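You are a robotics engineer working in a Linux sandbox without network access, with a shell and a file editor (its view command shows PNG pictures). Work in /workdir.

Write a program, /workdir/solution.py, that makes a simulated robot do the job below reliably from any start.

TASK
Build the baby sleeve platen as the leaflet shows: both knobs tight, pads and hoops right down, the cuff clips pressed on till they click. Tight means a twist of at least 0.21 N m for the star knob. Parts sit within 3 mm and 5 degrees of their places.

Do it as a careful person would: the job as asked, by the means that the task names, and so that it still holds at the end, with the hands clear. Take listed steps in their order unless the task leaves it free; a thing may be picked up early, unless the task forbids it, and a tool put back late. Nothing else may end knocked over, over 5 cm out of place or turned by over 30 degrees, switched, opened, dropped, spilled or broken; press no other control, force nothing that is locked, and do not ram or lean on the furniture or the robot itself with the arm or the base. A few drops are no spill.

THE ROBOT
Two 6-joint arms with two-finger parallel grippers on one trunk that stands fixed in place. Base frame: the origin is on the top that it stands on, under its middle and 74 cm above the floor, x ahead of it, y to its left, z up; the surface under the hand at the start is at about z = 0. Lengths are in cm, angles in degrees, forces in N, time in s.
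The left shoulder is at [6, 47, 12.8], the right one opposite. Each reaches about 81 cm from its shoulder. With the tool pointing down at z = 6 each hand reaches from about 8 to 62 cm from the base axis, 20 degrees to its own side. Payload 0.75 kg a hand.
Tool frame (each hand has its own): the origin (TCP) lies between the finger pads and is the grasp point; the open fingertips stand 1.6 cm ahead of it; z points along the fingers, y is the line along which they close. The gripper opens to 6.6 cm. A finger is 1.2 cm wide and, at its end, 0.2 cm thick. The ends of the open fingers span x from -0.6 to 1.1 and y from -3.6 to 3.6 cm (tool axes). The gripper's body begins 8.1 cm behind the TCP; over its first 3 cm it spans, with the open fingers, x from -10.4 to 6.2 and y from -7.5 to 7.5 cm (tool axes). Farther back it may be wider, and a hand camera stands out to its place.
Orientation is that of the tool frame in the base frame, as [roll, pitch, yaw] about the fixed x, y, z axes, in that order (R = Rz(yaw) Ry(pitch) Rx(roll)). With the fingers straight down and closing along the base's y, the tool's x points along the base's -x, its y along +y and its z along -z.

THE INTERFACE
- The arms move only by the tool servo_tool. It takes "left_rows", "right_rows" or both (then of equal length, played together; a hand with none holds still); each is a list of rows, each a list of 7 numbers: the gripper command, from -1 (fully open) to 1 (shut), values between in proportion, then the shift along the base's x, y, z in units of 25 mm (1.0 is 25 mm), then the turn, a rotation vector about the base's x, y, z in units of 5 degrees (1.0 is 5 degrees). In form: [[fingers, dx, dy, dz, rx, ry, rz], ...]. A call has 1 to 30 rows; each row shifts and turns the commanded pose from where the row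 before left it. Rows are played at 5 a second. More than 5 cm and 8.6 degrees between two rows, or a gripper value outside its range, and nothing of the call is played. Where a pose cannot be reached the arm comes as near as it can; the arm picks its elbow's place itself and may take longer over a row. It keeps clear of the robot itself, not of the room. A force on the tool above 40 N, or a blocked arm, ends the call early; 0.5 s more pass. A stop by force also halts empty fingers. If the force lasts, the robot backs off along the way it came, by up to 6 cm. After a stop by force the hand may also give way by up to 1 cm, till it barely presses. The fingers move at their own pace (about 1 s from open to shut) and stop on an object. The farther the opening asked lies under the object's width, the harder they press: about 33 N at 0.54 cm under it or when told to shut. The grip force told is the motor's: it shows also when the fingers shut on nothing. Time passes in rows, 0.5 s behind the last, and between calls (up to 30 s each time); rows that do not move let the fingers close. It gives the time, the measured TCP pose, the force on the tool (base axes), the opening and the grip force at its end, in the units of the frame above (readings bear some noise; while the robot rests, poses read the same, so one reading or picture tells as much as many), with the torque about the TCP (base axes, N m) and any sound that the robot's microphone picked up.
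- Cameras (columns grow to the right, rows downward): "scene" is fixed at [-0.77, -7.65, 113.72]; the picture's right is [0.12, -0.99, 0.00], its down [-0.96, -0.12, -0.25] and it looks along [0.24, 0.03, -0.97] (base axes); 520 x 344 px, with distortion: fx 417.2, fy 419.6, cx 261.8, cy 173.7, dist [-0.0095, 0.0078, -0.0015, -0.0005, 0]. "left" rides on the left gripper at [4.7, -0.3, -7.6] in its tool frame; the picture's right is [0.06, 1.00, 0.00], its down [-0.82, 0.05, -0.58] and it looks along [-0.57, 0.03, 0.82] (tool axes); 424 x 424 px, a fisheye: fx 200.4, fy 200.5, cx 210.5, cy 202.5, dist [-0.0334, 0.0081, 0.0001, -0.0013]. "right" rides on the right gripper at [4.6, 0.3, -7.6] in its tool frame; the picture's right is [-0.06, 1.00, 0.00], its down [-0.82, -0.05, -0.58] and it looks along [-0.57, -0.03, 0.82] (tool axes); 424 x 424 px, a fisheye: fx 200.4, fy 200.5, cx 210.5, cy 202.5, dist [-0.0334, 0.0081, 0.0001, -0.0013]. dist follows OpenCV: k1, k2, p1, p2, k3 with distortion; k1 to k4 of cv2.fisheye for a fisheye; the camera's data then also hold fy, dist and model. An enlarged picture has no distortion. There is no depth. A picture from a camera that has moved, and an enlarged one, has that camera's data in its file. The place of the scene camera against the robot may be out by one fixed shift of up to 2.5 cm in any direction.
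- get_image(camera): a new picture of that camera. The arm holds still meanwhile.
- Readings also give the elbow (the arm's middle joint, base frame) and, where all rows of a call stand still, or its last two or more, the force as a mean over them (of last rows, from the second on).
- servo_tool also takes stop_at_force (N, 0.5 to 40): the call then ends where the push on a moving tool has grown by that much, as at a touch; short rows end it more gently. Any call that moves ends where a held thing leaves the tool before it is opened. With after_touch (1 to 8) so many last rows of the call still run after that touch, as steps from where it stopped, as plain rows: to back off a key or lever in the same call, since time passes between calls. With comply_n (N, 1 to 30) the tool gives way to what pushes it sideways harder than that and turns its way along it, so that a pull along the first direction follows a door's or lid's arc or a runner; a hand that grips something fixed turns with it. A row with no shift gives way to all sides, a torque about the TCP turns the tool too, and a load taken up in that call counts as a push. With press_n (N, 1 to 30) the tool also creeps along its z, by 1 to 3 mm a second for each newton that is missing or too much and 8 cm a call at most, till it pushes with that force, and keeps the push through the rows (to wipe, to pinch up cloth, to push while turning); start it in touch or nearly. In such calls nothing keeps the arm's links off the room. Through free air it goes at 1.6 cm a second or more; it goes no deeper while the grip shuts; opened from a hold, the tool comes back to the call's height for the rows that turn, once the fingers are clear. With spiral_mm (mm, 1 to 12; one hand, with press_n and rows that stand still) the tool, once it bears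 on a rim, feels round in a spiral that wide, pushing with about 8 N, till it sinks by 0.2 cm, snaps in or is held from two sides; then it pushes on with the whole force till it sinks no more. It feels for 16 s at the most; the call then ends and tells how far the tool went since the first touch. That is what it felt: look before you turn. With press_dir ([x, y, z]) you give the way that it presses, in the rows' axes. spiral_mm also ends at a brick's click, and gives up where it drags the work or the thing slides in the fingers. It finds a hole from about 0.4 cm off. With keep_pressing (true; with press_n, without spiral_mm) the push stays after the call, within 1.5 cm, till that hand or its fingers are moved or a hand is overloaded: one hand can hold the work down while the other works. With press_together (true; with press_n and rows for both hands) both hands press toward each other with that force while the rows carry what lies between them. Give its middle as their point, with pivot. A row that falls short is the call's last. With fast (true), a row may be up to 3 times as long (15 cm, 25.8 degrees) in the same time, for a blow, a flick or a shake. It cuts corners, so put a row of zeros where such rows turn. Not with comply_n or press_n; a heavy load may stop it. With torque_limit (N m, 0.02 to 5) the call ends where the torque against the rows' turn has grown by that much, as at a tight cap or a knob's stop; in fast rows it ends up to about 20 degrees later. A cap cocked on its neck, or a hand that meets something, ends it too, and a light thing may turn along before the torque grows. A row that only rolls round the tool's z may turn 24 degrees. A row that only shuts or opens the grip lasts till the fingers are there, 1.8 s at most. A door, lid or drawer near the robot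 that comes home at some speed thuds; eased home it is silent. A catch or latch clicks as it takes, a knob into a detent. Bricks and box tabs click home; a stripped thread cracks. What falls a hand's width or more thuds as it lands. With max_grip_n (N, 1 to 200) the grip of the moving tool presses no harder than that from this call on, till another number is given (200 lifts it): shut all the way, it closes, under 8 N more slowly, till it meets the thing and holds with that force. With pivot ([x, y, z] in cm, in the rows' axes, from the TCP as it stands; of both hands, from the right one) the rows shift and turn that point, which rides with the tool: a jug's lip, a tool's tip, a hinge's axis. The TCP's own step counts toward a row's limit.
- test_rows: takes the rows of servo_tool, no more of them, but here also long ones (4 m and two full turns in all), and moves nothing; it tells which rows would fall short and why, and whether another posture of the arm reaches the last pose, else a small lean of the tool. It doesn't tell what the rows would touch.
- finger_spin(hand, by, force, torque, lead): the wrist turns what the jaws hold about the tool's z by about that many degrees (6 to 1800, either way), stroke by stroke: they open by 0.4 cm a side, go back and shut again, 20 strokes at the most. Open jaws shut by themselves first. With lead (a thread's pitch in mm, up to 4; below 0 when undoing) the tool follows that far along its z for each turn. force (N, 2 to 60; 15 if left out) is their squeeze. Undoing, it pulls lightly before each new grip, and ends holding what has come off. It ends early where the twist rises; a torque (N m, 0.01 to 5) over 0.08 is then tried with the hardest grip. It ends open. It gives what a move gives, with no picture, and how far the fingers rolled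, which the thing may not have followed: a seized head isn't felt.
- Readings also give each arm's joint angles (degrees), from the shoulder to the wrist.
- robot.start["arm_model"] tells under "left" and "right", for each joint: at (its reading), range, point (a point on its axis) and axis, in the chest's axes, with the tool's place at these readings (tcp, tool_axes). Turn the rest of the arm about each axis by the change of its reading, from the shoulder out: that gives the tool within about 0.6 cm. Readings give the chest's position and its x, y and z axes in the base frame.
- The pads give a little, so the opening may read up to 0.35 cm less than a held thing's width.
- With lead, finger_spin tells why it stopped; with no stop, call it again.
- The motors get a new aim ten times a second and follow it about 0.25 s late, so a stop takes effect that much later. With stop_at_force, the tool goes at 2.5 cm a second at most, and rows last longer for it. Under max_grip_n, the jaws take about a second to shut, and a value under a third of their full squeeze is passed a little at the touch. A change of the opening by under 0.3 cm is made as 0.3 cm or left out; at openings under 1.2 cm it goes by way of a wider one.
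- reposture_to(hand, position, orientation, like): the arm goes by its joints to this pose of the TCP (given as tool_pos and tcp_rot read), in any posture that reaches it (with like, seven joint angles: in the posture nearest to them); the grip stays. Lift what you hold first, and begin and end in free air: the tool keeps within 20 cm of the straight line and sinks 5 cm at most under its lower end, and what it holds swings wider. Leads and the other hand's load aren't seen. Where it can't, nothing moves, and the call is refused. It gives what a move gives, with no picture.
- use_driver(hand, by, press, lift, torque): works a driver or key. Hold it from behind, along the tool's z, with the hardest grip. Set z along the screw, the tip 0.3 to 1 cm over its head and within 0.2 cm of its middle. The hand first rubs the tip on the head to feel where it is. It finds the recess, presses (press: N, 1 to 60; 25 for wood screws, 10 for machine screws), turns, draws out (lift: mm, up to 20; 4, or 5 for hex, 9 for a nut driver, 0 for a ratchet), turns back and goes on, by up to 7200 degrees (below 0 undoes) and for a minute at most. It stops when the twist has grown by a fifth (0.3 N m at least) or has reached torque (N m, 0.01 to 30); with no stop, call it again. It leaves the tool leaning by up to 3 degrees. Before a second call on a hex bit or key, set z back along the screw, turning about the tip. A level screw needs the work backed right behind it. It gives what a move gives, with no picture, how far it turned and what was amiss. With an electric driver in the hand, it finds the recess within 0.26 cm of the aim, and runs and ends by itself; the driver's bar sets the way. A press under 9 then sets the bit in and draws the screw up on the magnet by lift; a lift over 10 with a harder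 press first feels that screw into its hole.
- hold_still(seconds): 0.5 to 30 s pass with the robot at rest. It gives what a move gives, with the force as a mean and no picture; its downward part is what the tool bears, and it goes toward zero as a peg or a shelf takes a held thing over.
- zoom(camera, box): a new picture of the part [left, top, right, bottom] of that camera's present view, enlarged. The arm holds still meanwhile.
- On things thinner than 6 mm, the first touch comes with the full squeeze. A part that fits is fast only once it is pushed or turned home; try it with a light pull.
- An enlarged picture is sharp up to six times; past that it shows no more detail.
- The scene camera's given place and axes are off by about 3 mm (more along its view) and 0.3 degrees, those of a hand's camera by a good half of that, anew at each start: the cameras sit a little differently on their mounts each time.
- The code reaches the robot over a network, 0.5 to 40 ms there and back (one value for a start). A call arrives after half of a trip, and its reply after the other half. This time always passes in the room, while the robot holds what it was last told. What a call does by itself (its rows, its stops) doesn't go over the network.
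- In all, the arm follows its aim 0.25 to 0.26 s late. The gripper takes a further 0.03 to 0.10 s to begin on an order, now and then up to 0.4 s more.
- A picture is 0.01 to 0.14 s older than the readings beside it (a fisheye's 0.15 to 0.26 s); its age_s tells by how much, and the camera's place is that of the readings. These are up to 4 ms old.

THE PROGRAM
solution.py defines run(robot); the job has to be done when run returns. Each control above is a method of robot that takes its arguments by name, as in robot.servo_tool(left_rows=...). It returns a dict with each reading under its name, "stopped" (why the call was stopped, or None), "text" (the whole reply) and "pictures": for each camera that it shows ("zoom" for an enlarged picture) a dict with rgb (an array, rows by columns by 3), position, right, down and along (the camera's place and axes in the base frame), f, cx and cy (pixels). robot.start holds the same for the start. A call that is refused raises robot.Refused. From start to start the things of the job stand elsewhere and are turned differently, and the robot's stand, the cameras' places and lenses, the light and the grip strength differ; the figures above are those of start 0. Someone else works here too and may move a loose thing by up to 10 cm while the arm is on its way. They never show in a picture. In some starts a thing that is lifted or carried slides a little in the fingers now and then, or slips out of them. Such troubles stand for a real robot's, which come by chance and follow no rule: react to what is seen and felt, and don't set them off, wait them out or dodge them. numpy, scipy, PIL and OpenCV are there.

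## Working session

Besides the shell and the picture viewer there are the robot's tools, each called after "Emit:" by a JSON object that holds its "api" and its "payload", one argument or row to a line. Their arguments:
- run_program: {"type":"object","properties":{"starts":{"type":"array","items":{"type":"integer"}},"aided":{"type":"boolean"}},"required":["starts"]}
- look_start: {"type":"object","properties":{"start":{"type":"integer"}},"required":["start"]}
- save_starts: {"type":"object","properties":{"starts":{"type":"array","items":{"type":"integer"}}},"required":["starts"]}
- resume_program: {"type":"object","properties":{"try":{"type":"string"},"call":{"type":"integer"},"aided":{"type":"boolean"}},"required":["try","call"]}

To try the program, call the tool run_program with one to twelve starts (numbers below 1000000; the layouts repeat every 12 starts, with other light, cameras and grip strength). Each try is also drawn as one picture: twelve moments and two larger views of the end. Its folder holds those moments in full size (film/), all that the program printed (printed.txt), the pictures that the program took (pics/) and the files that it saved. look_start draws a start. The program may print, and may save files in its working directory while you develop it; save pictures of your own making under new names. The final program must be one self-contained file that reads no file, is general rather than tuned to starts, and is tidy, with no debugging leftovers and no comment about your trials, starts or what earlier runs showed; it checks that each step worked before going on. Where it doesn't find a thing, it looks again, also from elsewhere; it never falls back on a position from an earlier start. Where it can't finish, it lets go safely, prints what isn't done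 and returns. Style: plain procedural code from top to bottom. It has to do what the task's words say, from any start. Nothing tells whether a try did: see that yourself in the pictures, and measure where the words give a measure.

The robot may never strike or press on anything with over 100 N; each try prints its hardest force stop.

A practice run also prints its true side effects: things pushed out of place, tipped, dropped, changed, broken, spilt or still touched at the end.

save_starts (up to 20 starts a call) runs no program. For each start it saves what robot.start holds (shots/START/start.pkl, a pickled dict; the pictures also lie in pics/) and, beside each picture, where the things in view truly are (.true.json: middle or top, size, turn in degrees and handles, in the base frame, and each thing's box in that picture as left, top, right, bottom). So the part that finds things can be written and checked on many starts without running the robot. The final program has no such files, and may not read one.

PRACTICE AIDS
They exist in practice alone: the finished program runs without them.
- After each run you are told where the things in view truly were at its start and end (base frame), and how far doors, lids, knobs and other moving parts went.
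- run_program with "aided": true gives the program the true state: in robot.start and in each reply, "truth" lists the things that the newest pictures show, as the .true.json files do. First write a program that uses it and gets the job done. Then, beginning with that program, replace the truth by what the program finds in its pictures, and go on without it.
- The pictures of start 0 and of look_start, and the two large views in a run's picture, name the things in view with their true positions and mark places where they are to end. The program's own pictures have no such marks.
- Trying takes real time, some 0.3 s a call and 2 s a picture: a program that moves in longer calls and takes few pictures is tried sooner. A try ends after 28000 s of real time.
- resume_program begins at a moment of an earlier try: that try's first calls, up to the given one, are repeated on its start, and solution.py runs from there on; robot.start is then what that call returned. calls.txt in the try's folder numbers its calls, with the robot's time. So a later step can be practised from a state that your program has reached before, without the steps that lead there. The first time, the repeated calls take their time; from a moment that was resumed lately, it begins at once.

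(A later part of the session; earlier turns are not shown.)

```bash
cd /workdir; cat src/70_act.py src/80_job.py; cat dev/hook.py dev/e14.py dev/mark.py; cat brief.sh ev.sh seg.sh
```

```text
# ---------------------------------------------------------------- taking and putting down

def key_points(part, T):
    return apply(T, np.vstack([middle(part['kind']), RULES[part['kind']]['keys']]))


def holding(hand):
    load = arms[hand]['load']
    return load is not None and abs(now[hand + '_grip_width'] - load['width']) < 0.6


def check_load(hand, pics):
    kind = arms[hand]['load']['kind']
    if not holding(hand):
        raise Trouble('the %s slipped out of the fingers' % kind)
    if not measure_load(hand, pics):
        raise Trouble("can't make out the %s in the fingers" % kind)


def look_at_load(robot, hand):
    part = arms[hand]['load']
    check_load(hand, photograph(robot, hand, key_points(part, tool(hand) @ part['grip'])))


def rise(robot, hand, height):
    """Lift the tool straight up; where it can't go so, by the shoulder alone."""
    goal = raised(tool(hand), height)
    if leeway(hand, solve(hand, goal)) > -2:
        stopped = shift(robot, hand, goal)
    else:
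        angle = np.degrees(height / size((goal[:3, 3] - arms[hand]['shoulder'])[:2]))
        stopped = drive(robot, hand, [joints(hand) - [0, angle, 0, 0, 0, 0]], 2.0)
    if stopped:
        raise Trouble(stopped)


def close_in(robot, hand, part, S, opening):
    """Bring the fingers down to the pose S on a part, looking on the way.  Gives the part's pose as seen."""
    kind = part['kind']
    set_fingers(robot, hand, opening)
    travel(robot, hand, solve(hand, raised(part['pose'] @ S, OVER)))
    top = apply(part['pose'], SHAPES[kind]['hull'])[:, 2].max()
    for height in (top + 1.2 - apply(part['pose'] @ S, FINGERTIP)[2], 0, None):
        view = look(robot, hand, [apply(part['pose'], middle(kind))])
        seen = measure(hand, view, part)
        if seen is None and not in_platen(part):
            seen = find_again(view, part)
        if seen is None:
            raise Trouble('the %s is not where it was' % kind)
        if height is not None:
            steer(robot, hand, raised(seen @ S, height), FINGERTIP, 0.15 if height else 0.08)
    print('  closed in', gap(seen @ S, tool(hand)).round(2))  # dev
    return seen


def rake(robot, hand, plan):
    """Draw a part along the table.  It has to be looked for afterwards."""
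    part, way, touch = plan['part'], plan['rake'], plan['touch']
    behind = pose(*-RUN_UP * way['direction']) @ touch
    seen = close_in(robot, hand, part, behind, OPEN)
    part['pose'] = None
    for length in [*np.linspace(0, plan['length'], int(plan['length']) + 2), plan['length']]:
        station, drag = seen @ raked(way, length), np.multiply(now[hand + '_wrist_force'], (1, 1, 0))
        if size(drag) > 22 or drive(robot, hand, [solve(hand, station @ touch)], 0.6, force=-drag):
            raise Trouble("the %s won't slide" % part['kind'])
        print('  raked', gap(station @ touch, tool(hand)).round(2), now[hand + '_wrist_force'])  # dev
    shift(robot, hand, station @ behind)
    rise(robot, hand, OVER)


def grasp(robot, hand, part, way, seen):
    """Shut the fingers on a part that is seen between them.  They centre it and square it up."""
    x, _, z, _, pitch, _ = gap(np.eye(4), inv(tool(hand)) @ seen @ way['pose'])
    grip = pose(x, 0, z, pitch=pitch) @ inv(way['pose'])
    part.update(grip=grip, gripped=grip, width=way['width'])
    width = set_fingers(robot, hand, 0)
    print('  width', width, now[hand + '_finger_force'])  # dev
    if abs(width - way['width']) > 0.5:
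        raise Trouble('the fingers missed the %s' % part['kind'])


def pick(robot, hand, part, way):
    """Take a loose part by this hold, and lift it."""
    grasp(robot, hand, part, way, close_in(robot, hand, part, way['pose'], way['gape']))
    arms[hand]['load'] = part
    rise(robot, hand, OVER)
    look_at_load(robot, hand)


def let_go(robot, hand):
    """Open the fingers a little, and lift them clear."""
    set_fingers(robot, hand, now[hand + '_grip_width'] + 1.0)
    arms[hand]['load'] = None
    rise(robot, hand, 5)
    set_fingers(robot, hand, OPEN)


def lower(robot, hand, goal, limit=7.0, step=0.9, wobble=0.0):
    """Take the tool down to the goal in short steps, or till it bears on something."""
    for _ in range(int(gap(goal, tool(hand))[2] / step) + 4):
        left = gap(goal, tool(hand))[2]
        if left < 0.08:
            break
        stopped = shift(robot, hand, raised(goal, max(left - step, -0.05)), 0.05 if wobble else 0.5, touch=3.5, wobble=wobble, rest=0)
        print('    lower', gap(goal, tool(hand)).round(2), now[hand + '_wrist_force'], stopped)  # dev
        if stopped or push(hand) > limit:
            break


def press(robot, hand, force):
    """Push straight down with the fingertips from where they bear, and ease off again.  Tells whether something clicked."""
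    heard = ''
    for share in (0.4, 0.7, 1, 1, 0.1):
        drive(robot, hand, [joints(hand)], 0.2, force=(0, 0, -share * force), rest=2)
        heard += now['text']
        print('    press', tool(hand)[:3, 3].round(2), end='')  # dev
        show(hand)  # dev
    return 'click' in heard


def put_down(robot, hand, place):
    """Set what the hand holds down on the table."""
    part = arms[hand]['load']
    travel(robot, hand, solve(hand, raised(place @ inv(part['grip']), OVER)))
    view = look(robot, hand)
    check_load(hand, view['pics'])
    goal = view['left_over'] @ place @ inv(part['grip'])
    steer(robot, hand, raised(goal, 1.0), within=0.3)
    lower(robot, hand, raised(goal, -0.6), 8, 0.4)
    part['pose'] = laid(part['kind'], place)
    let_go(robot, hand)


# ---------------------------------------------------------------- building in

FINE = (0.3, 0.15, 0.08, 0.05)
GRAZE = 0.2             # edges that pass so near to something are taken to be hidden
PRESSES = dict(hoop=12, clip=25)        # N; the other parts get 6
TWIST = 0.38            # N m as read, with the wrist's own friction in it
NUDGES = ((0, 0), (0, 0), (0.18, 0), (-0.18, 0), (0, 0.18), (0, -0.18))      # where to try when a part won't go on


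def guides(kind, T):
    return apply(raised(T, RULES[kind]['entry']), RULES[kind]['keys'])


def best_view(hand, kind, seat, near, tried):
    """The tool pose beside near, and away from the tried ones, from which the camera tells most about the seat's guides."""
    support = support_of(kind, seat)
    shape, T, solids = SHAPES[support['kind']], seat_pose(kind, seat), placed(solids_of(resting(support)), pose(), GRAZE)
    poses = np.array([pose(*turn([0, 0, heading(T)]) @ step) @ near for step in lattice((-6, 6, -6, 6, 0, 3), 3)])
    q = solve(hand, poses)
    poses = poses[(leeway(hand, q) > 1) & (clearance(hand, q, obstacles(hand), tool_balls(hand)) > 1.5)]
    costs = []
    for P in poses:
        pic = dict(arms[hand]['lens'])
        stamp(hand, [pic], P)
        blockers = np.concatenate([pic['robot'], solids, load_solids(hand, P), placed(shape['solids'], support['pose'], -0.03)])
        _, points, uv, normal = seen_edges(pic, shape, support['pose'], blockers)
        variance = 0
        for guide in guides(kind, T):
            rows = edge_rows(pic, points, uv, normal, guide)[1]
            variance += np.trace(np.linalg.inv(np.linalg.inv(spread(0.3, 0.3, 0.2, 0.5, 0.5, 1.5)) + rows.T @ rows / 3)[:2, :2])
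        repeats = sum(size(gap(P, before)[:3]) < 2 for before in tried)
        costs.append(variance / len(RULES[kind]['keys']) + (0.007 * size(gap(near, P)[:3])) ** 2 + 0.01 * repeats)
    print('  view', len(poses) and (gap(near, poses[np.argmin(costs)])[:2].round(1), np.sqrt(min(costs)).round(2)))  # dev
    return poses[np.argmin(costs)] if costs else near


def fit_seat(hand, pics, some, known, expected, doubt, reaches):
    """A seat's pose as these parts of the platen show it in the pictures, and its covariance; as expected if they don't."""
    blockers = np.concatenate([placed(solids_of(resting(*some)), expected @ inv(known), GRAZE), load_solids(hand, tool(hand))])
    bodies = bodies_of(some, known) if len(some) > 1 else [(group_of(some, known), np.zeros((6, 6)))]
    seen, found, share, count, _ = fit_bodies(pics, bodies, expected, doubt, blockers, reaches)
    record('support', hand, pics, [(group_of(some, known), seen)], blockers)  # dev
    print('  support', len(some), gap(expected, seen).round(2), round(share, 2), count, np.sqrt(np.diag(found)).round(2))  # dev
    return (seen, found) if share > 0.5 and count > 25 else (expected, doubt)


def seat_in_view(hand, view, kind, seat, *but):
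    """A seat's pose in a view that shows the platen, and its covariance: by the whole platen, then by the seat's guides."""
    known = seat_pose(kind, seat)
    seen, doubt = fit_seat(hand, view['pics'], list(filter(in_platen, resting(*but))), known, view['platen'] @ known,
                           spread(0.2, 0.2, 0.15, 0.5, 0.5, 0.8), FINE[:3])
    play = spread(0.06, 0.15 if RULES[kind]['on'] == 'bed' else 0.06, 0.04, 0.2, 0.2, 0.5, axes=seen)
    return fit_seat(hand, view['pics'], [support_of(kind, seat)], known, seen, doubt + play, FINE if RULES[kind]['on'] == 'bed' else FINE[1:])


def sight_seat(robot, hand, kind, seat, tried):
    """Look at a seat from where it shows best.  Gives its pose as seen, and the covariance."""
    part = arms[hand]['load']
    for _ in range(3):
        known = seat_pose(kind, seat)
        tried.append(best_view(hand, kind, seat, raised(known, RULES[kind]['entry'] + 3.5) @ inv(part['grip']), tried))
        travel(robot, hand, solve(hand, tried[-1]))
        view = look(robot, hand, [*guides(kind, known), *key_points(part, tool(hand) @ part['grip'])])
        check_load(hand, view['pics'])
        if view['platen'] is not None:
            return seat_in_view(hand, view, kind, seat)
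    raise Trouble("can't make out the seat of the %s" % kind)


def sight_again(robot, hand, seat, seen, doubt):
    """Look at the held part and its seat once more, after a short move.  Gives the seat's pose and covariance."""
    part = arms[hand]['load']
    kind = part['kind']
    pics = photograph(robot, hand, [*guides(kind, seen), *key_points(part, tool(hand) @ part['grip'])])
    check_load(hand, pics)
    doubt = doubt + spread(0.04, 0.04, 0.04, 0.1, 0.1, 0.1)
    return fit_seat(hand, pics, [support_of(kind, seat)], seat_pose(kind, seat), seen, doubt, FINE[1:])


def misfit(kind, state):
    """How far a part's keys lie beside their guides at most, and how high the highest is, given its pose on the seat."""
    keys = RULES[kind]['keys']
    off = apply(state, keys) - keys
    print('  state', off.round(2).tolist(), gap(np.eye(4), state)[3:].round(1))  # dev
    return np.linalg.norm(off[:, :2], axis=1).max(), off[:, 2].max()


def slide_on(robot, hand, seat):
    """Lower the held part onto its guides."""
    part = arms[hand]['load']
    kind = part['kind']
    rule, tried = RULES[kind], []
    for nudge in NUDGES:
        seen, doubt = sight_seat(robot, hand, kind, seat, tried)
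        steer(robot, hand, raised(seen, rule['entry'] + 1.3) @ inv(part['grip']), within=0.3)
        seen, doubt = sight_again(robot, hand, seat, seen, 2 * doubt)
        aim, lead = seen @ pose(*nudge), apply(part['grip'], rule['lead'])
        steer(robot, hand, raised(aim, rule['entry'] + 0.3) @ inv(part['grip']), lead, 0.1)
        drive(robot, hand, [trimmed(hand, raised(aim, rule['entry'] - 0.22) @ inv(part['grip']), lead)], 0.005, touch=3.5, wobble=0.22)
        print('    entered', (apply(tool(hand), lead) - apply(raised(aim, rule['entry']), rule['lead'])).round(2), now[hand + '_wrist_force'])  # dev
        unsettle(0.1)
        for height in rule['stages']:
            lower(robot, hand, raised(aim, height) @ inv(part['grip']), wobble=0.16)
            seen, doubt = sight_again(robot, hand, seat, seen, doubt)
            beside, above = misfit(kind, inv(seen) @ tool(hand) @ part['grip'])
            if beside > 0.45 or above > height + rule['slack']:
                break
        else:
            return
        rise(robot, hand, rule['entry'] + 2 - min(above, rule['entry']))
    raise Trouble("the %s won't go onto its seat" % kind)


def both_sides(hand, T):
    """Joints for two looks at a thing at T, from either side of where the hand is."""
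    for side in (1, -1):
        steps = side * np.array([(0, 5, 0), (3, 4, 0), (-3, 4, 0), (0, 3, 0), (4, 0, 0), (0, 0, 0)])
        q = solve(hand, np.array([pose(*T[:3, :3] @ step) @ tool(hand) for step in steps]))
        good = (leeway(hand, q) > 1) & (clearance(hand, q, obstacles(hand), tool_balls(hand)) > 1.5)
        yield q[np.r_[good[:-1], True].argmax()]


def inspect(robot, hand, part):
    """Look at a built-in part from two sides.  Tells whether it is right down; if it is off its guides, it counts as loose."""
    kind, seat, pics = part['kind'], part['seat'], []
    for q in list(both_sides(hand, part['pose'])):
        travel(robot, hand, q)
        view = look(robot, hand, key_points(part, part['pose']))
        if view['platen'] is not None:
            onto_seat = inv(seat_in_view(hand, view, kind, seat, part)[0])
            pics += [carried_over(pic, onto_seat) for pic in view['pics']]
    known = seat_pose(kind, seat)
    state, share = fit_part(pics, kind, inv(known) @ part['pose'], spread(0.3, 0.3, 0.4, 3, 3, 10), solids_of(resting(part), inv(known)))
    record('inspect', hand, pics, [([(kind, pose())], state)], solids_of(resting(part), inv(known)))  # dev
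    if share < 0.5:
        return False
    beside, above = misfit(kind, state)
    if beside > 0.4 or above > 0.6 * RULES[kind]['entry'] + 0.6 * (kind in ('knob', 'clip')):
        part.update(seat=None, pose=known @ state)
    elif kind == 'knob':
        part['seat'] = seat @ pose(yaw=heading(state))
    return beside < 0.25 and above < 0.18


def free_roll(hand):
    """The least and the greatest roll of the wrist that the tool can go to from where it is."""
    q = np.tile(joints(hand), (57, 1))
    q[:, 5] = np.linspace(-168, 168, len(q))
    solids = np.concatenate([solids_of([p for p in resting() if p['seat'] is None and p['kind'] != 'base']), trunk_solids()])
    blocked = q[clearance(hand, q, solids, gripper_balls(4.0)) < 1, 5] - joints(hand)[5]
    return (max(joints(hand)[5] + blocked[blocked < 0].max(initial=-999) + 6, -168),
            min(joints(hand)[5] + blocked[blocked > 0].min(initial=999) - 6, 168))


def twist(hand):
    """The torque against tightening, N m."""
    return now[hand + '_ft_torque'][2]


def tighten(robot, hand):
    """Turn a knob that has begun to bind on in small steps.  Tells whether it got tight."""
    twists = [0]
    while len(twists) < 25 and joints(hand)[5] < 171:
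        roll(robot, hand, 0.9, 1, rest=2)
        twists.append(now[hand + '_ft_torque'][2])
        if np.mean(twists[-2:]) > TWIST:
            break
    print('  twists', twists)  # dev
    return np.mean(sorted(twists)[-3:]) > TWIST - 0.06


def screw_down(robot, hand, part):
    """Turn a knob that is gripped on its stud down, stroke by stroke, till it is tight."""
    way = HOLDS['knob'][0]
    for _ in range(30):
        least, greatest = free_roll(hand)
        stopped = roll(robot, hand, max(greatest - joints(hand)[5], 0), 5, torque_limit=0.25)
        print('  stroke', joints(hand)[5].round(), tool(hand)[:3, 3].round(2), now[hand + '_wrist_force'], now[hand + '_ft_torque'], bool(stopped))  # dev
        unsettle(0.15)
        if stopped and tighten(robot, hand):
            return
        knob = tool(hand) @ part['grip']
        set_fingers(robot, hand, 4.2)
        roll(robot, hand, -72 * ((joints(hand)[5] - least - 20) // 72), 15)
        knob = min(alike('knob', knob), key=lambda S: size(gap(S @ way['pose'], tool(hand))[3:]))
        pics = photograph(robot, hand, [apply(knob, middle('knob'))])
        seen, _, share, count = fit_pose(pics, [('knob', pose())], knob, spread(0.2, 0.2, 0.1, 1, 1, 10), NO_SOLIDS, FINE)
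        record('knob', hand, pics, [([('knob', pose())], seen)])  # dev
        print('  knob', gap(knob, seen).round(2), round(share, 2), count, seen[:3, 3].round(2))  # dev
        if share < 0.5:
            raise Trouble("can't make out the knob on its stud")
        steer(robot, hand, pose(*seen[:3, 3], heading(seen)) @ way['pose'], within=0.1)
        grasp(robot, hand, part, way, seen)
    raise Trouble("the knob won't get tight")


def drive_home(robot, hand, part):
    """Screw or press home a built-in part that the fingers hold or bear on; then let go, and look at it."""
    kind, fast = part['kind'], True
    part['tries'] += 1
    unsettle(0.15)
    if kind == 'knob':
        screw_down(robot, hand, part)
    else:
        fast = press(robot, hand, PRESSES.get(kind, 6)) or kind != 'clip'
    let_go(robot, hand)
    part['home'] = inspect(robot, hand, part) and fast
    truths(robot, hand, part['kind'])  # dev


def build_in(robot, hand, seat):
    """Put the held part on its seat, and drive it home."""
    part = arms[hand]['load']
    slide_on(robot, hand, seat)
    part.update(seat=seat, pose=seat_pose(part['kind'], seat), sway=0.0, home=False)
    checkpoint(part['kind'] + ' on', hand=hand)  # dev
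    drive_home(robot, hand, part)


def fasten(robot, hand, part, way):
    """Go to a built-in part that isn't home yet, and drive it home."""
    if way['width']:
        grasp(robot, hand, part, way, close_in(robot, hand, part, way['pose'], way['gape']))
    else:
        seen = close_in(robot, hand, part, pose(z=0.4) @ way['pose'], way['gape'])
        lower(robot, hand, raised(seen @ way['pose'], -0.2), step=0.3)
    drive_home(robot, hand, part)


# ---------------------------------------------------------------- the job

KIT = dict(base=1, leaflet=1, bed=2, hoop=2, riser=2, bar=1, pad=2, knob=2, clip=2)
PATIENCE = 30           # so many steps may go wrong before the job is given up


def set_up(robot):
    now.update(robot.start)
    parts[:] = [dict(kind=kind, pose=None, seat=None, sway=0.0, home=False, tries=0) for kind, count in KIT.items() for _ in range(count)]
    scene.update(eye=np.array(now['pictures']['scene']['position']), lift=None, sides=[-53.0, 53.0])
    gains.clear()
    setbacks.clear()
    forget_errors()
    for hand in HANDS:
        set_up_arm(hand)
    find_sides(balanced(now['pictures']['scene'], white_gains(now['pictures']['scene']['rgb'])))


def carry_out(robot, plan):
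    hand, part = plan['hand'], plan['part']
    print('PLAN', part['kind'], hand, plan['hold'], plan.get('final'), plan.get('target', pose())[:3, 3].round(1), round(plan['cost'], 1))  # dev
    make_ready(robot, hand)
    if 'rake' in plan:
        rake(robot, hand, plan)
    elif 'way' in plan:
        fasten(robot, hand, part, plan['way'])
    else:
        pick(robot, hand, part, HOLDS[part['kind']][plan['hold']])
        checkpoint(part['kind'] + ' held', hand=hand, target=plan['target'])  # dev
        if plan['final']:
            build_in(robot, hand, plan['target'])
        else:
            put_down(robot, hand, plan['target'])


def recover(robot):
    """Get the hands empty and clear of the work."""
    for hand in HANDS:
        part = arms[hand]['load']
        if part is not None and not in_platen(part) and not holding(hand):
            part['pose'] = None
        if part is None or in_platen(part) or part['pose'] is None:
            if part is not None or tool(hand)[2, 3] < 12:
                let_go(robot, hand)
            continue
        if tool(hand)[2, 3] < 14:
            rise(robot, hand, 6)
        places = free_places(part, the('base')['pose'])
        costs = pose_costs(hand, places @ inv(part['grip']), round(part['width'] + 1, 1), fixed_solids(part))
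        put_down(robot, hand, places[costs.argmin()])


def next_kind():
    return next((kind for kind in ORDER if free_seats(kind) or not all(map(finished, built(kind)))), None)


def work(robot):
    troubles = 0
    while next_kind() and troubles < PATIENCE:
        plan = None
        try:
            checkpoint(next_kind())  # dev
            recover(robot)
            search(robot)
            if missing():
                raise Trouble("can't find the " + ', '.join(part['kind'] for part in missing()))
            for hand in HANDS:
                if not arms[hand]['calibrated']:
                    make_ready(robot, hand)
            plan = plan_move(next_kind())
            if plan['cost'] == np.inf:
                raise Trouble("can't get at a %s" % next_kind())
            carry_out(robot, plan)
        except (Trouble, robot.Refused) as trouble:
            print('Trying again:', trouble)
            troubles += 1
            if plan and plan['cost'] < np.inf:
                key = plan['part']['kind'], plan['hand'], plan['hold']
                setbacks[key] = setbacks.get(key, 0) + 1


# ---- dev hooks
import pickle, time
np.set_printoptions(suppress=True, precision=2, linewidth=200)
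LOG = []
SAVE_PICS = True


def draw_fit(p, fits, blockers=(), sc=1.5, reach=.1):
    im = cv2.resize(p['rgb'][:, :, ::-1], None, fx=sc, fy=sc, interpolation=cv2.INTER_CUBIC)
    solids = np.concatenate([p['robot'], np.reshape(blockers, (-1, 6, 4))] + [placed(SHAPES[k]['solids'], T @ S, -.03) for shapes, T in fits for k, S in shapes])
    for shapes, T in fits:
        for k, S in shapes:
            i, pt, uv, n = seen_edges(p, SHAPES[k], T @ S, solids)
            i, f, n, s, ok = match_edges(p, SHAPES[k], T @ S, solids, reach)
            good = ok & (np.linalg.norm(f - uv, axis=1) < np.hypot(.8, .035 * s))
            for u, g in zip(uv, good):
                cv2.circle(im, (int(((u[0] + .5) * sc - .5) * 16), int(((u[1] + .5) * sc - .5) * 16)), 12, (0, 255, 255) if g else (255, 0, 255), -1, cv2.LINE_AA, 4)
    return im


def record(what, hand, pics, fits, blockers=(), **kw):
    n = len(LOG)
    LOG.append(dict(what=what, hand=hand, fits=fits, blockers=blockers, t=now['t'], truth=now.get('truth'), **kw,
                    pics=[{k: v for k, v in p.items() if k != 'img'} for p in pics] if SAVE_PICS else None))
    print('    [rec %d t=%.0f cpu=%.0f]' % (n, now['t'], time.process_time()))


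def save():
    pickle.dump(dict(marks=MARKS, log=LOG, gains=gains, arms=arms, belief=belief, parts=parts), open('log.pkl', 'wb'))


import copy, base64, zlib
CALLS = [0]
MARKS = []


class Counted:
    def __init__(self, robot):
        self.robot, self.start, self.Refused = robot, robot.start, robot.Refused

    def __getattr__(self, name):
        def call(**kw):
            CALLS[0] += 1
            return getattr(self.robot, name)(**kw)
        return call


def checkpoint(name, **extra):
    A = {h: dict(a, lens={k: (v.shape if k == 'rgb' else v) for k, v in a['lens'].items()}) for h, a in arms.items()}
    MARKS.append((name, CALLS[0], pickle.dumps(dict(arms=A, belief=belief, parts=parts, gains=gains, scene=scene, extra=extra, calls=CALLS[0],
                                                    now={k: v for k, v in now.items() if k != 'pictures'}))))
    print('  MARK', len(MARKS) - 1, name, 'call', CALLS[0])


def restore(robot):
    D = pickle.loads(zlib.decompress(base64.b64decode(STATE)))
    now.update(D['now']); now.update(robot.start)
    for a in D['arms'].values():
        a['lens']['rgb'] = np.zeros(a['lens']['rgb'], np.uint8)
    arms.update(D['arms']); belief.update(D['belief']); parts[:] = D['parts']; gains.update(D['gains']); scene.update(D['scene'])
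    CALLS[0] = D['calls']
    if len(belief['doubt']) == 26: belief['doubt'] = np.pad(belief['doubt'], (0, 3)); unsettle(.5)
    for p in parts: p.setdefault('home', True); p.setdefault('sway', 0.0); p.setdefault('tries', 0)
    return D['extra']


def show(*hands):
    print('   NOW', [l for l in now['text'].split('\n') if not l.startswith(('left_', 'right_', 'chest', 't:'))], *[(now[h + '_wrist_force'], now[h + '_ft_torque'], now[h + '_grip_width']) for h in hands])


def truths(robot, cam, kind=''):
    T = now.get('truth')
    for t in ((T['things'] if isinstance(T, dict) else T) if T else []):
        if kind in t['name'].split()[-1]:
            print('   TRUE', t['name'], t['centre'], t['yaw'], t['tilt'], t['foot_top_z'])

PATIENCE = 3
def run(robot):
    robot = Counted(robot)
    if 'STATE' in globals():
        extra = restore(robot)
    else:
        set_up(robot)
    try:
        work(robot)
    finally:
        save()
# mark.py RUN N -> dev/state.py
import sys,glob,pickle,base64,zlib
D=pickle.load(open(glob.glob(f'/workdir/runs/{sys.argv[1]}*/log.pkl')[0],'rb'))
if len(sys.argv)<3: print([(k,m[0],m[1]) for k,m in enumerate(D['marks'])])
else:
    m=D['marks'][int(sys.argv[2])];open('/workdir/dev/state.py','w').write('\nSTATE = %r\n'%base64.b64encode(zlib.compress(m[2])).decode());print(m[:2])
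#!/bin/bash
# brief.sh run [from,to] : condensed log
sed -n "${2:-1,\$}p" runs/$1*/printed.txt | grep -e PLAN -e Trying -e state -e TRUE -e entered -e "closed in" -e SLIP -e Error -e Traceback -e 'Not done' ${A:+-e "$A"} ${B:+-e "$B"} ${C:+-e "$C"} | sed -e 's/np.float64//g' -e 's/  */ /g' -e 's/\[ /[/g' -e 's/ \]/]/g' -e 's/"[a-z]* joints allow[^"]*"//' -e 's/ sd \[[^]]*\]//' -e 's/(the readings[^]]*//' | cut -c1-${W:-130}
#!/bin/bash
# ev.sh run : events of a run
grep -n -e PLAN -e Trying -e SLIP -e 'site' -e Traceback -e Error -e 'Not done' runs/$1*/printed.txt | sed -e 's/  */ /g' -e 's/\[ /[/g' -e 's/(the readings.*//' | cut -c1-${W:-130}
#!/bin/bash
# seg.sh run from,to
sed -n "$2p" runs/$1*/printed.txt | grep -v -e surprise -e travel -e '  find ' ${X:+-e "$X"} | awk '/\[rec/{printf " #%s", $2; next}{printf "\n%s", $0}' | sed -e 's/  */ /g' -e 's/\[ /[/g' -e 's/ \]/]/g' -e 's/ None$//' -e 's/(the readings[^]]*//' -e 's/np.float64//' | cut -c1-${W:-150}
```

```bash
cd /workdir; cp -r src dev/src_ctx6; cat dev/ed.py; cat dev/sim.py; grep -h -n -i -e 'slipped' -e 'Trying' runs/0[2-3]*/printed.txt | cut -c1-150 | head -30; ls runs
```

```text
def sub(f,old,new,n=1):
    f='/workdir/src/'+[g for g in __import__('os').listdir('/workdir/src') if g.startswith(f)][0]
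    s=open(f).read();assert s.count(old)>=1,(f,old);open(f,'w').write(s.replace(old,new) if n==0 else s.replace(old,new,n))
def cut(f,a,b,new):
    f='/workdir/src/'+[g for g in __import__('os').listdir('/workdir/src') if g.startswith(f)][0]
    s=open(f).read();i=s.index(a);j=s.index(b,i+1) if b else len(s);open(f,'w').write(s[:i]+new+s[j:])
# offline planner test: sim.py [layouts...]
import sys,glob,pickle,json,time,os
src=''.join(open(f).read() for f in sorted(glob.glob('/workdir/src/[0-9]*.py')))
src='\n'.join(l for l in src.split('\n') if not l.endswith('# dev') or (os.environ.get('V') and 'record(' not in l))
exec(compile(src,'/workdir/dev/_all.py','exec'));open('/workdir/dev/_all.py','w').write(src)
np.set_printoptions(suppress=True,precision=1,linewidth=200)
class R: pass
def layout(k):
    T={}
    for f in glob.glob(f'/workdir/shots/{k}/pics/*.true.json'):
        for t in json.load(open(f))['things']: T[(t['name'],tuple(t['centre']))]=t
    out=[]
    for t in T.values():
        kind=t['name'].split()[-1]
        if kind=='shirt': continue
        S=pose(yaw=t['yaw']+(90 if kind=='bar' else 0))@SHAPES[kind]['rests'][int(t['tilt']>45)]
        S[:2,3]+=np.array(t['centre'][:2])-apply(S,middle(kind))[:2]
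        if kind=='leaflet': S=pose(*t['centre'][:2],0,t['yaw'])@pose(0,-9.65)
        out.append((kind,S))
    if not any(k=='leaflet' for k,_ in out): out.append(('leaflet',pose(55,0,0,-90)))
    return out
def simulate(things,seed=None,start=0):
    r=R();r.start=pickle.load(open(f'/workdir/shots/{start}/start.pkl','rb'));set_up(r);setbacks.clear()
    rng=np.random.default_rng(seed)
    if seed is not None:
        belief['errors']=rng.normal(size=(2,13))*DOUBT*np.r_[1,1,1,.7,.7,.7,1,1,1,.5,.5,.5,.5]
    for kind,S in things: next(p for p in parts if p['kind']==kind and p['pose'] is None)['pose']=S
    for p in parts:
        if p['pose'] is None: p['pose']=pose(35,45) # unseen
    log=[];t0=time.process_time()
    for n in range(40):
        kind=next((k for k in ORDER if free_seats(k)),None)
        if kind is None: return True,log,time.process_time()-t0
        plan=plan_move(kind)
        if plan['cost']==np.inf: log.append('STUCK %s %s'%(kind,[p['pose'][:2,3] for p in loose(kind)]));break
        p=plan['part']
        if 'rake' in plan:
            log.append('RAKE %s %s %.1f@%d %s(%.0f)'%(p['kind'],plan['hand'][0],plan['length'],180.1-lean(plan['touch']),gap(p['pose'],plan['target'])[[0,1,5]],plan['cost']));p['pose']=plan['target']
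        elif plan['final']:
            p.update(home=True,seat=plan['target'],pose=the('base')['pose']@plan['target']);log.append('%s%s%.0f'%(p['kind'],plan['hand'][0].upper(),plan['cost']))
        else:
            log.append('[%s %s %d,%d (%.0f)]'%(p['kind'],plan['hand'][0],*plan['target'][:2,3],plan['cost']));p['pose']=plan['target']
    return False,log,time.process_time()-t0
if __name__=='__main__':
    for a in sys.argv[1:]:
        k=int(a);ok,log,t=simulate(layout(k%12),None if k<12 else k,k%12)
        print(k,'OK' if ok else 'FAIL','%.0fs'%t,' '.join(log),flush=True)
189:  load riser [ 0.17 -0.03 -0.13 -0.38 -3.04  0.18] 0.93 233 SLIPPED
257:  load riser [ 0.02  0.01 -0.3  -0.02  0.15  0.15] 0.92 255 SLIPPED
312:  load bed [ 0.02 -0.01 -0.07 -0.71 -1.41  0.13] 0.92 679 SLIPPED
111:  load bed [ 0.06 -0.01 -0.23  0.06  0.14 -0.07] 0.93 720 SLIPPED
154:Trying again: stopped in row 13 (left hand): the force on the tool passed its limit at 40 N (the readings are from after the stop); the commanded 
192:Trying again: stopped in row 13 (left hand): the force on the tool passed its limit at 40 N (the readings are from after the stop); the commanded 
350:  load riser [ 0.04  0.01 -0.02 -0.21 -5.9  -0.12] 0.98 249 SLIPPED
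440:  load riser [ 0.39 -0.01 -0.13 -0.2  -4.67 -0.66] 0.75 243 SLIPPED
460:  load riser [ 0.14  0.   -0.04  0.41 -5.26  0.22] 0.77 241 SLIPPED
480:  load riser [ 0.11  0.   -0.05 -0.03 -5.33  0.09] 0.78 241 SLIPPED
501:  load riser [ 0.15  0.   -0.03 -0.04 -6.2  -0.  ] 0.77 238 SLIPPED
534:  load riser [ 0.11 -0.   -0.05 -0.06 -6.03  0.09] 0.78 242 SLIPPED
542:  load riser [ 0.15  0.   -0.05 -0.08 -7.11  0.  ] 0.77 240 SLIPPED
545:Trying again: the riser won't go onto its seat
602:  load riser [ 0.12 -0.02 -0.24 -0.17 -7.7   0.2 ] 0.75 196 SLIPPED
638:  load riser [ 0.11 -0.   -0.03 -0.23 -5.37 -0.02] 0.78 194 SLIPPED
647:  load riser [ 0.16 -0.   -0.05  0.02 -8.49 -0.02] 0.8 205 SLIPPED
669:  load riser [ 0.19  0.   -0.05  0.09 -9.62  0.04] 0.79 212 SLIPPED
681:Trying again: out of reach
274:Trying again: can't make out the seat of the bed
333:  load bed [ 0.08  0.03  0.11  0.42 -1.94  0.29] 0.89 663 SLIPPED
375:Trying again: stopped in row 8 (right hand): the arm was blocked (upper arm on something outside); the commanded pose is now the measured one
380:Trying again: stopped in row 6 (right hand): the arm was blocked (upper arm on something outside); the commanded pose is now the measured one
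385:Trying again: stopped in row 6 (right hand): the arm was blocked (upper arm on something outside); the commanded pose is now the measured one
221:  load riser [ 0.19  0.02 -0.1  -0.35 -8.97  0.29] 0.98 242 SLIPPED
359:  load bed [ 0.06 -0.03  0.29 -1.68  0.45  0.25] 0.89 392 SLIPPED
457:  load bed [-0.18  0.02 -0.2   0.04 -0.39  0.09] 0.73 298 SLIPPED
478:  load bed [-0.06  0.01  0.04  0.33  2.53  0.  ] 0.83 345 SLIPPED
498:  load bed [-0.05  0.    0.02  0.1   2.57 -0.17] 0.8 339 SLIPPED
600:Trying again: can't make out the seat of the bar
002_start11
003_start11
004_start0
005_start0
006_start0
007_start0
008_start0
009_start0
010_start9
011_start0
012_start0
012_start5
013_start0
014_start0
015_start0
016_start0
017_start1
017_start4
017_start9
018_start5
019_start5
020_start5
021_start5
022_start5
023_start5
024_start0
024_start1
025_start2
026_start2
027_start1
028_start1
029_start1
030_start1
031_start1
032_start1
033_start1
034_start1
035_start1
```

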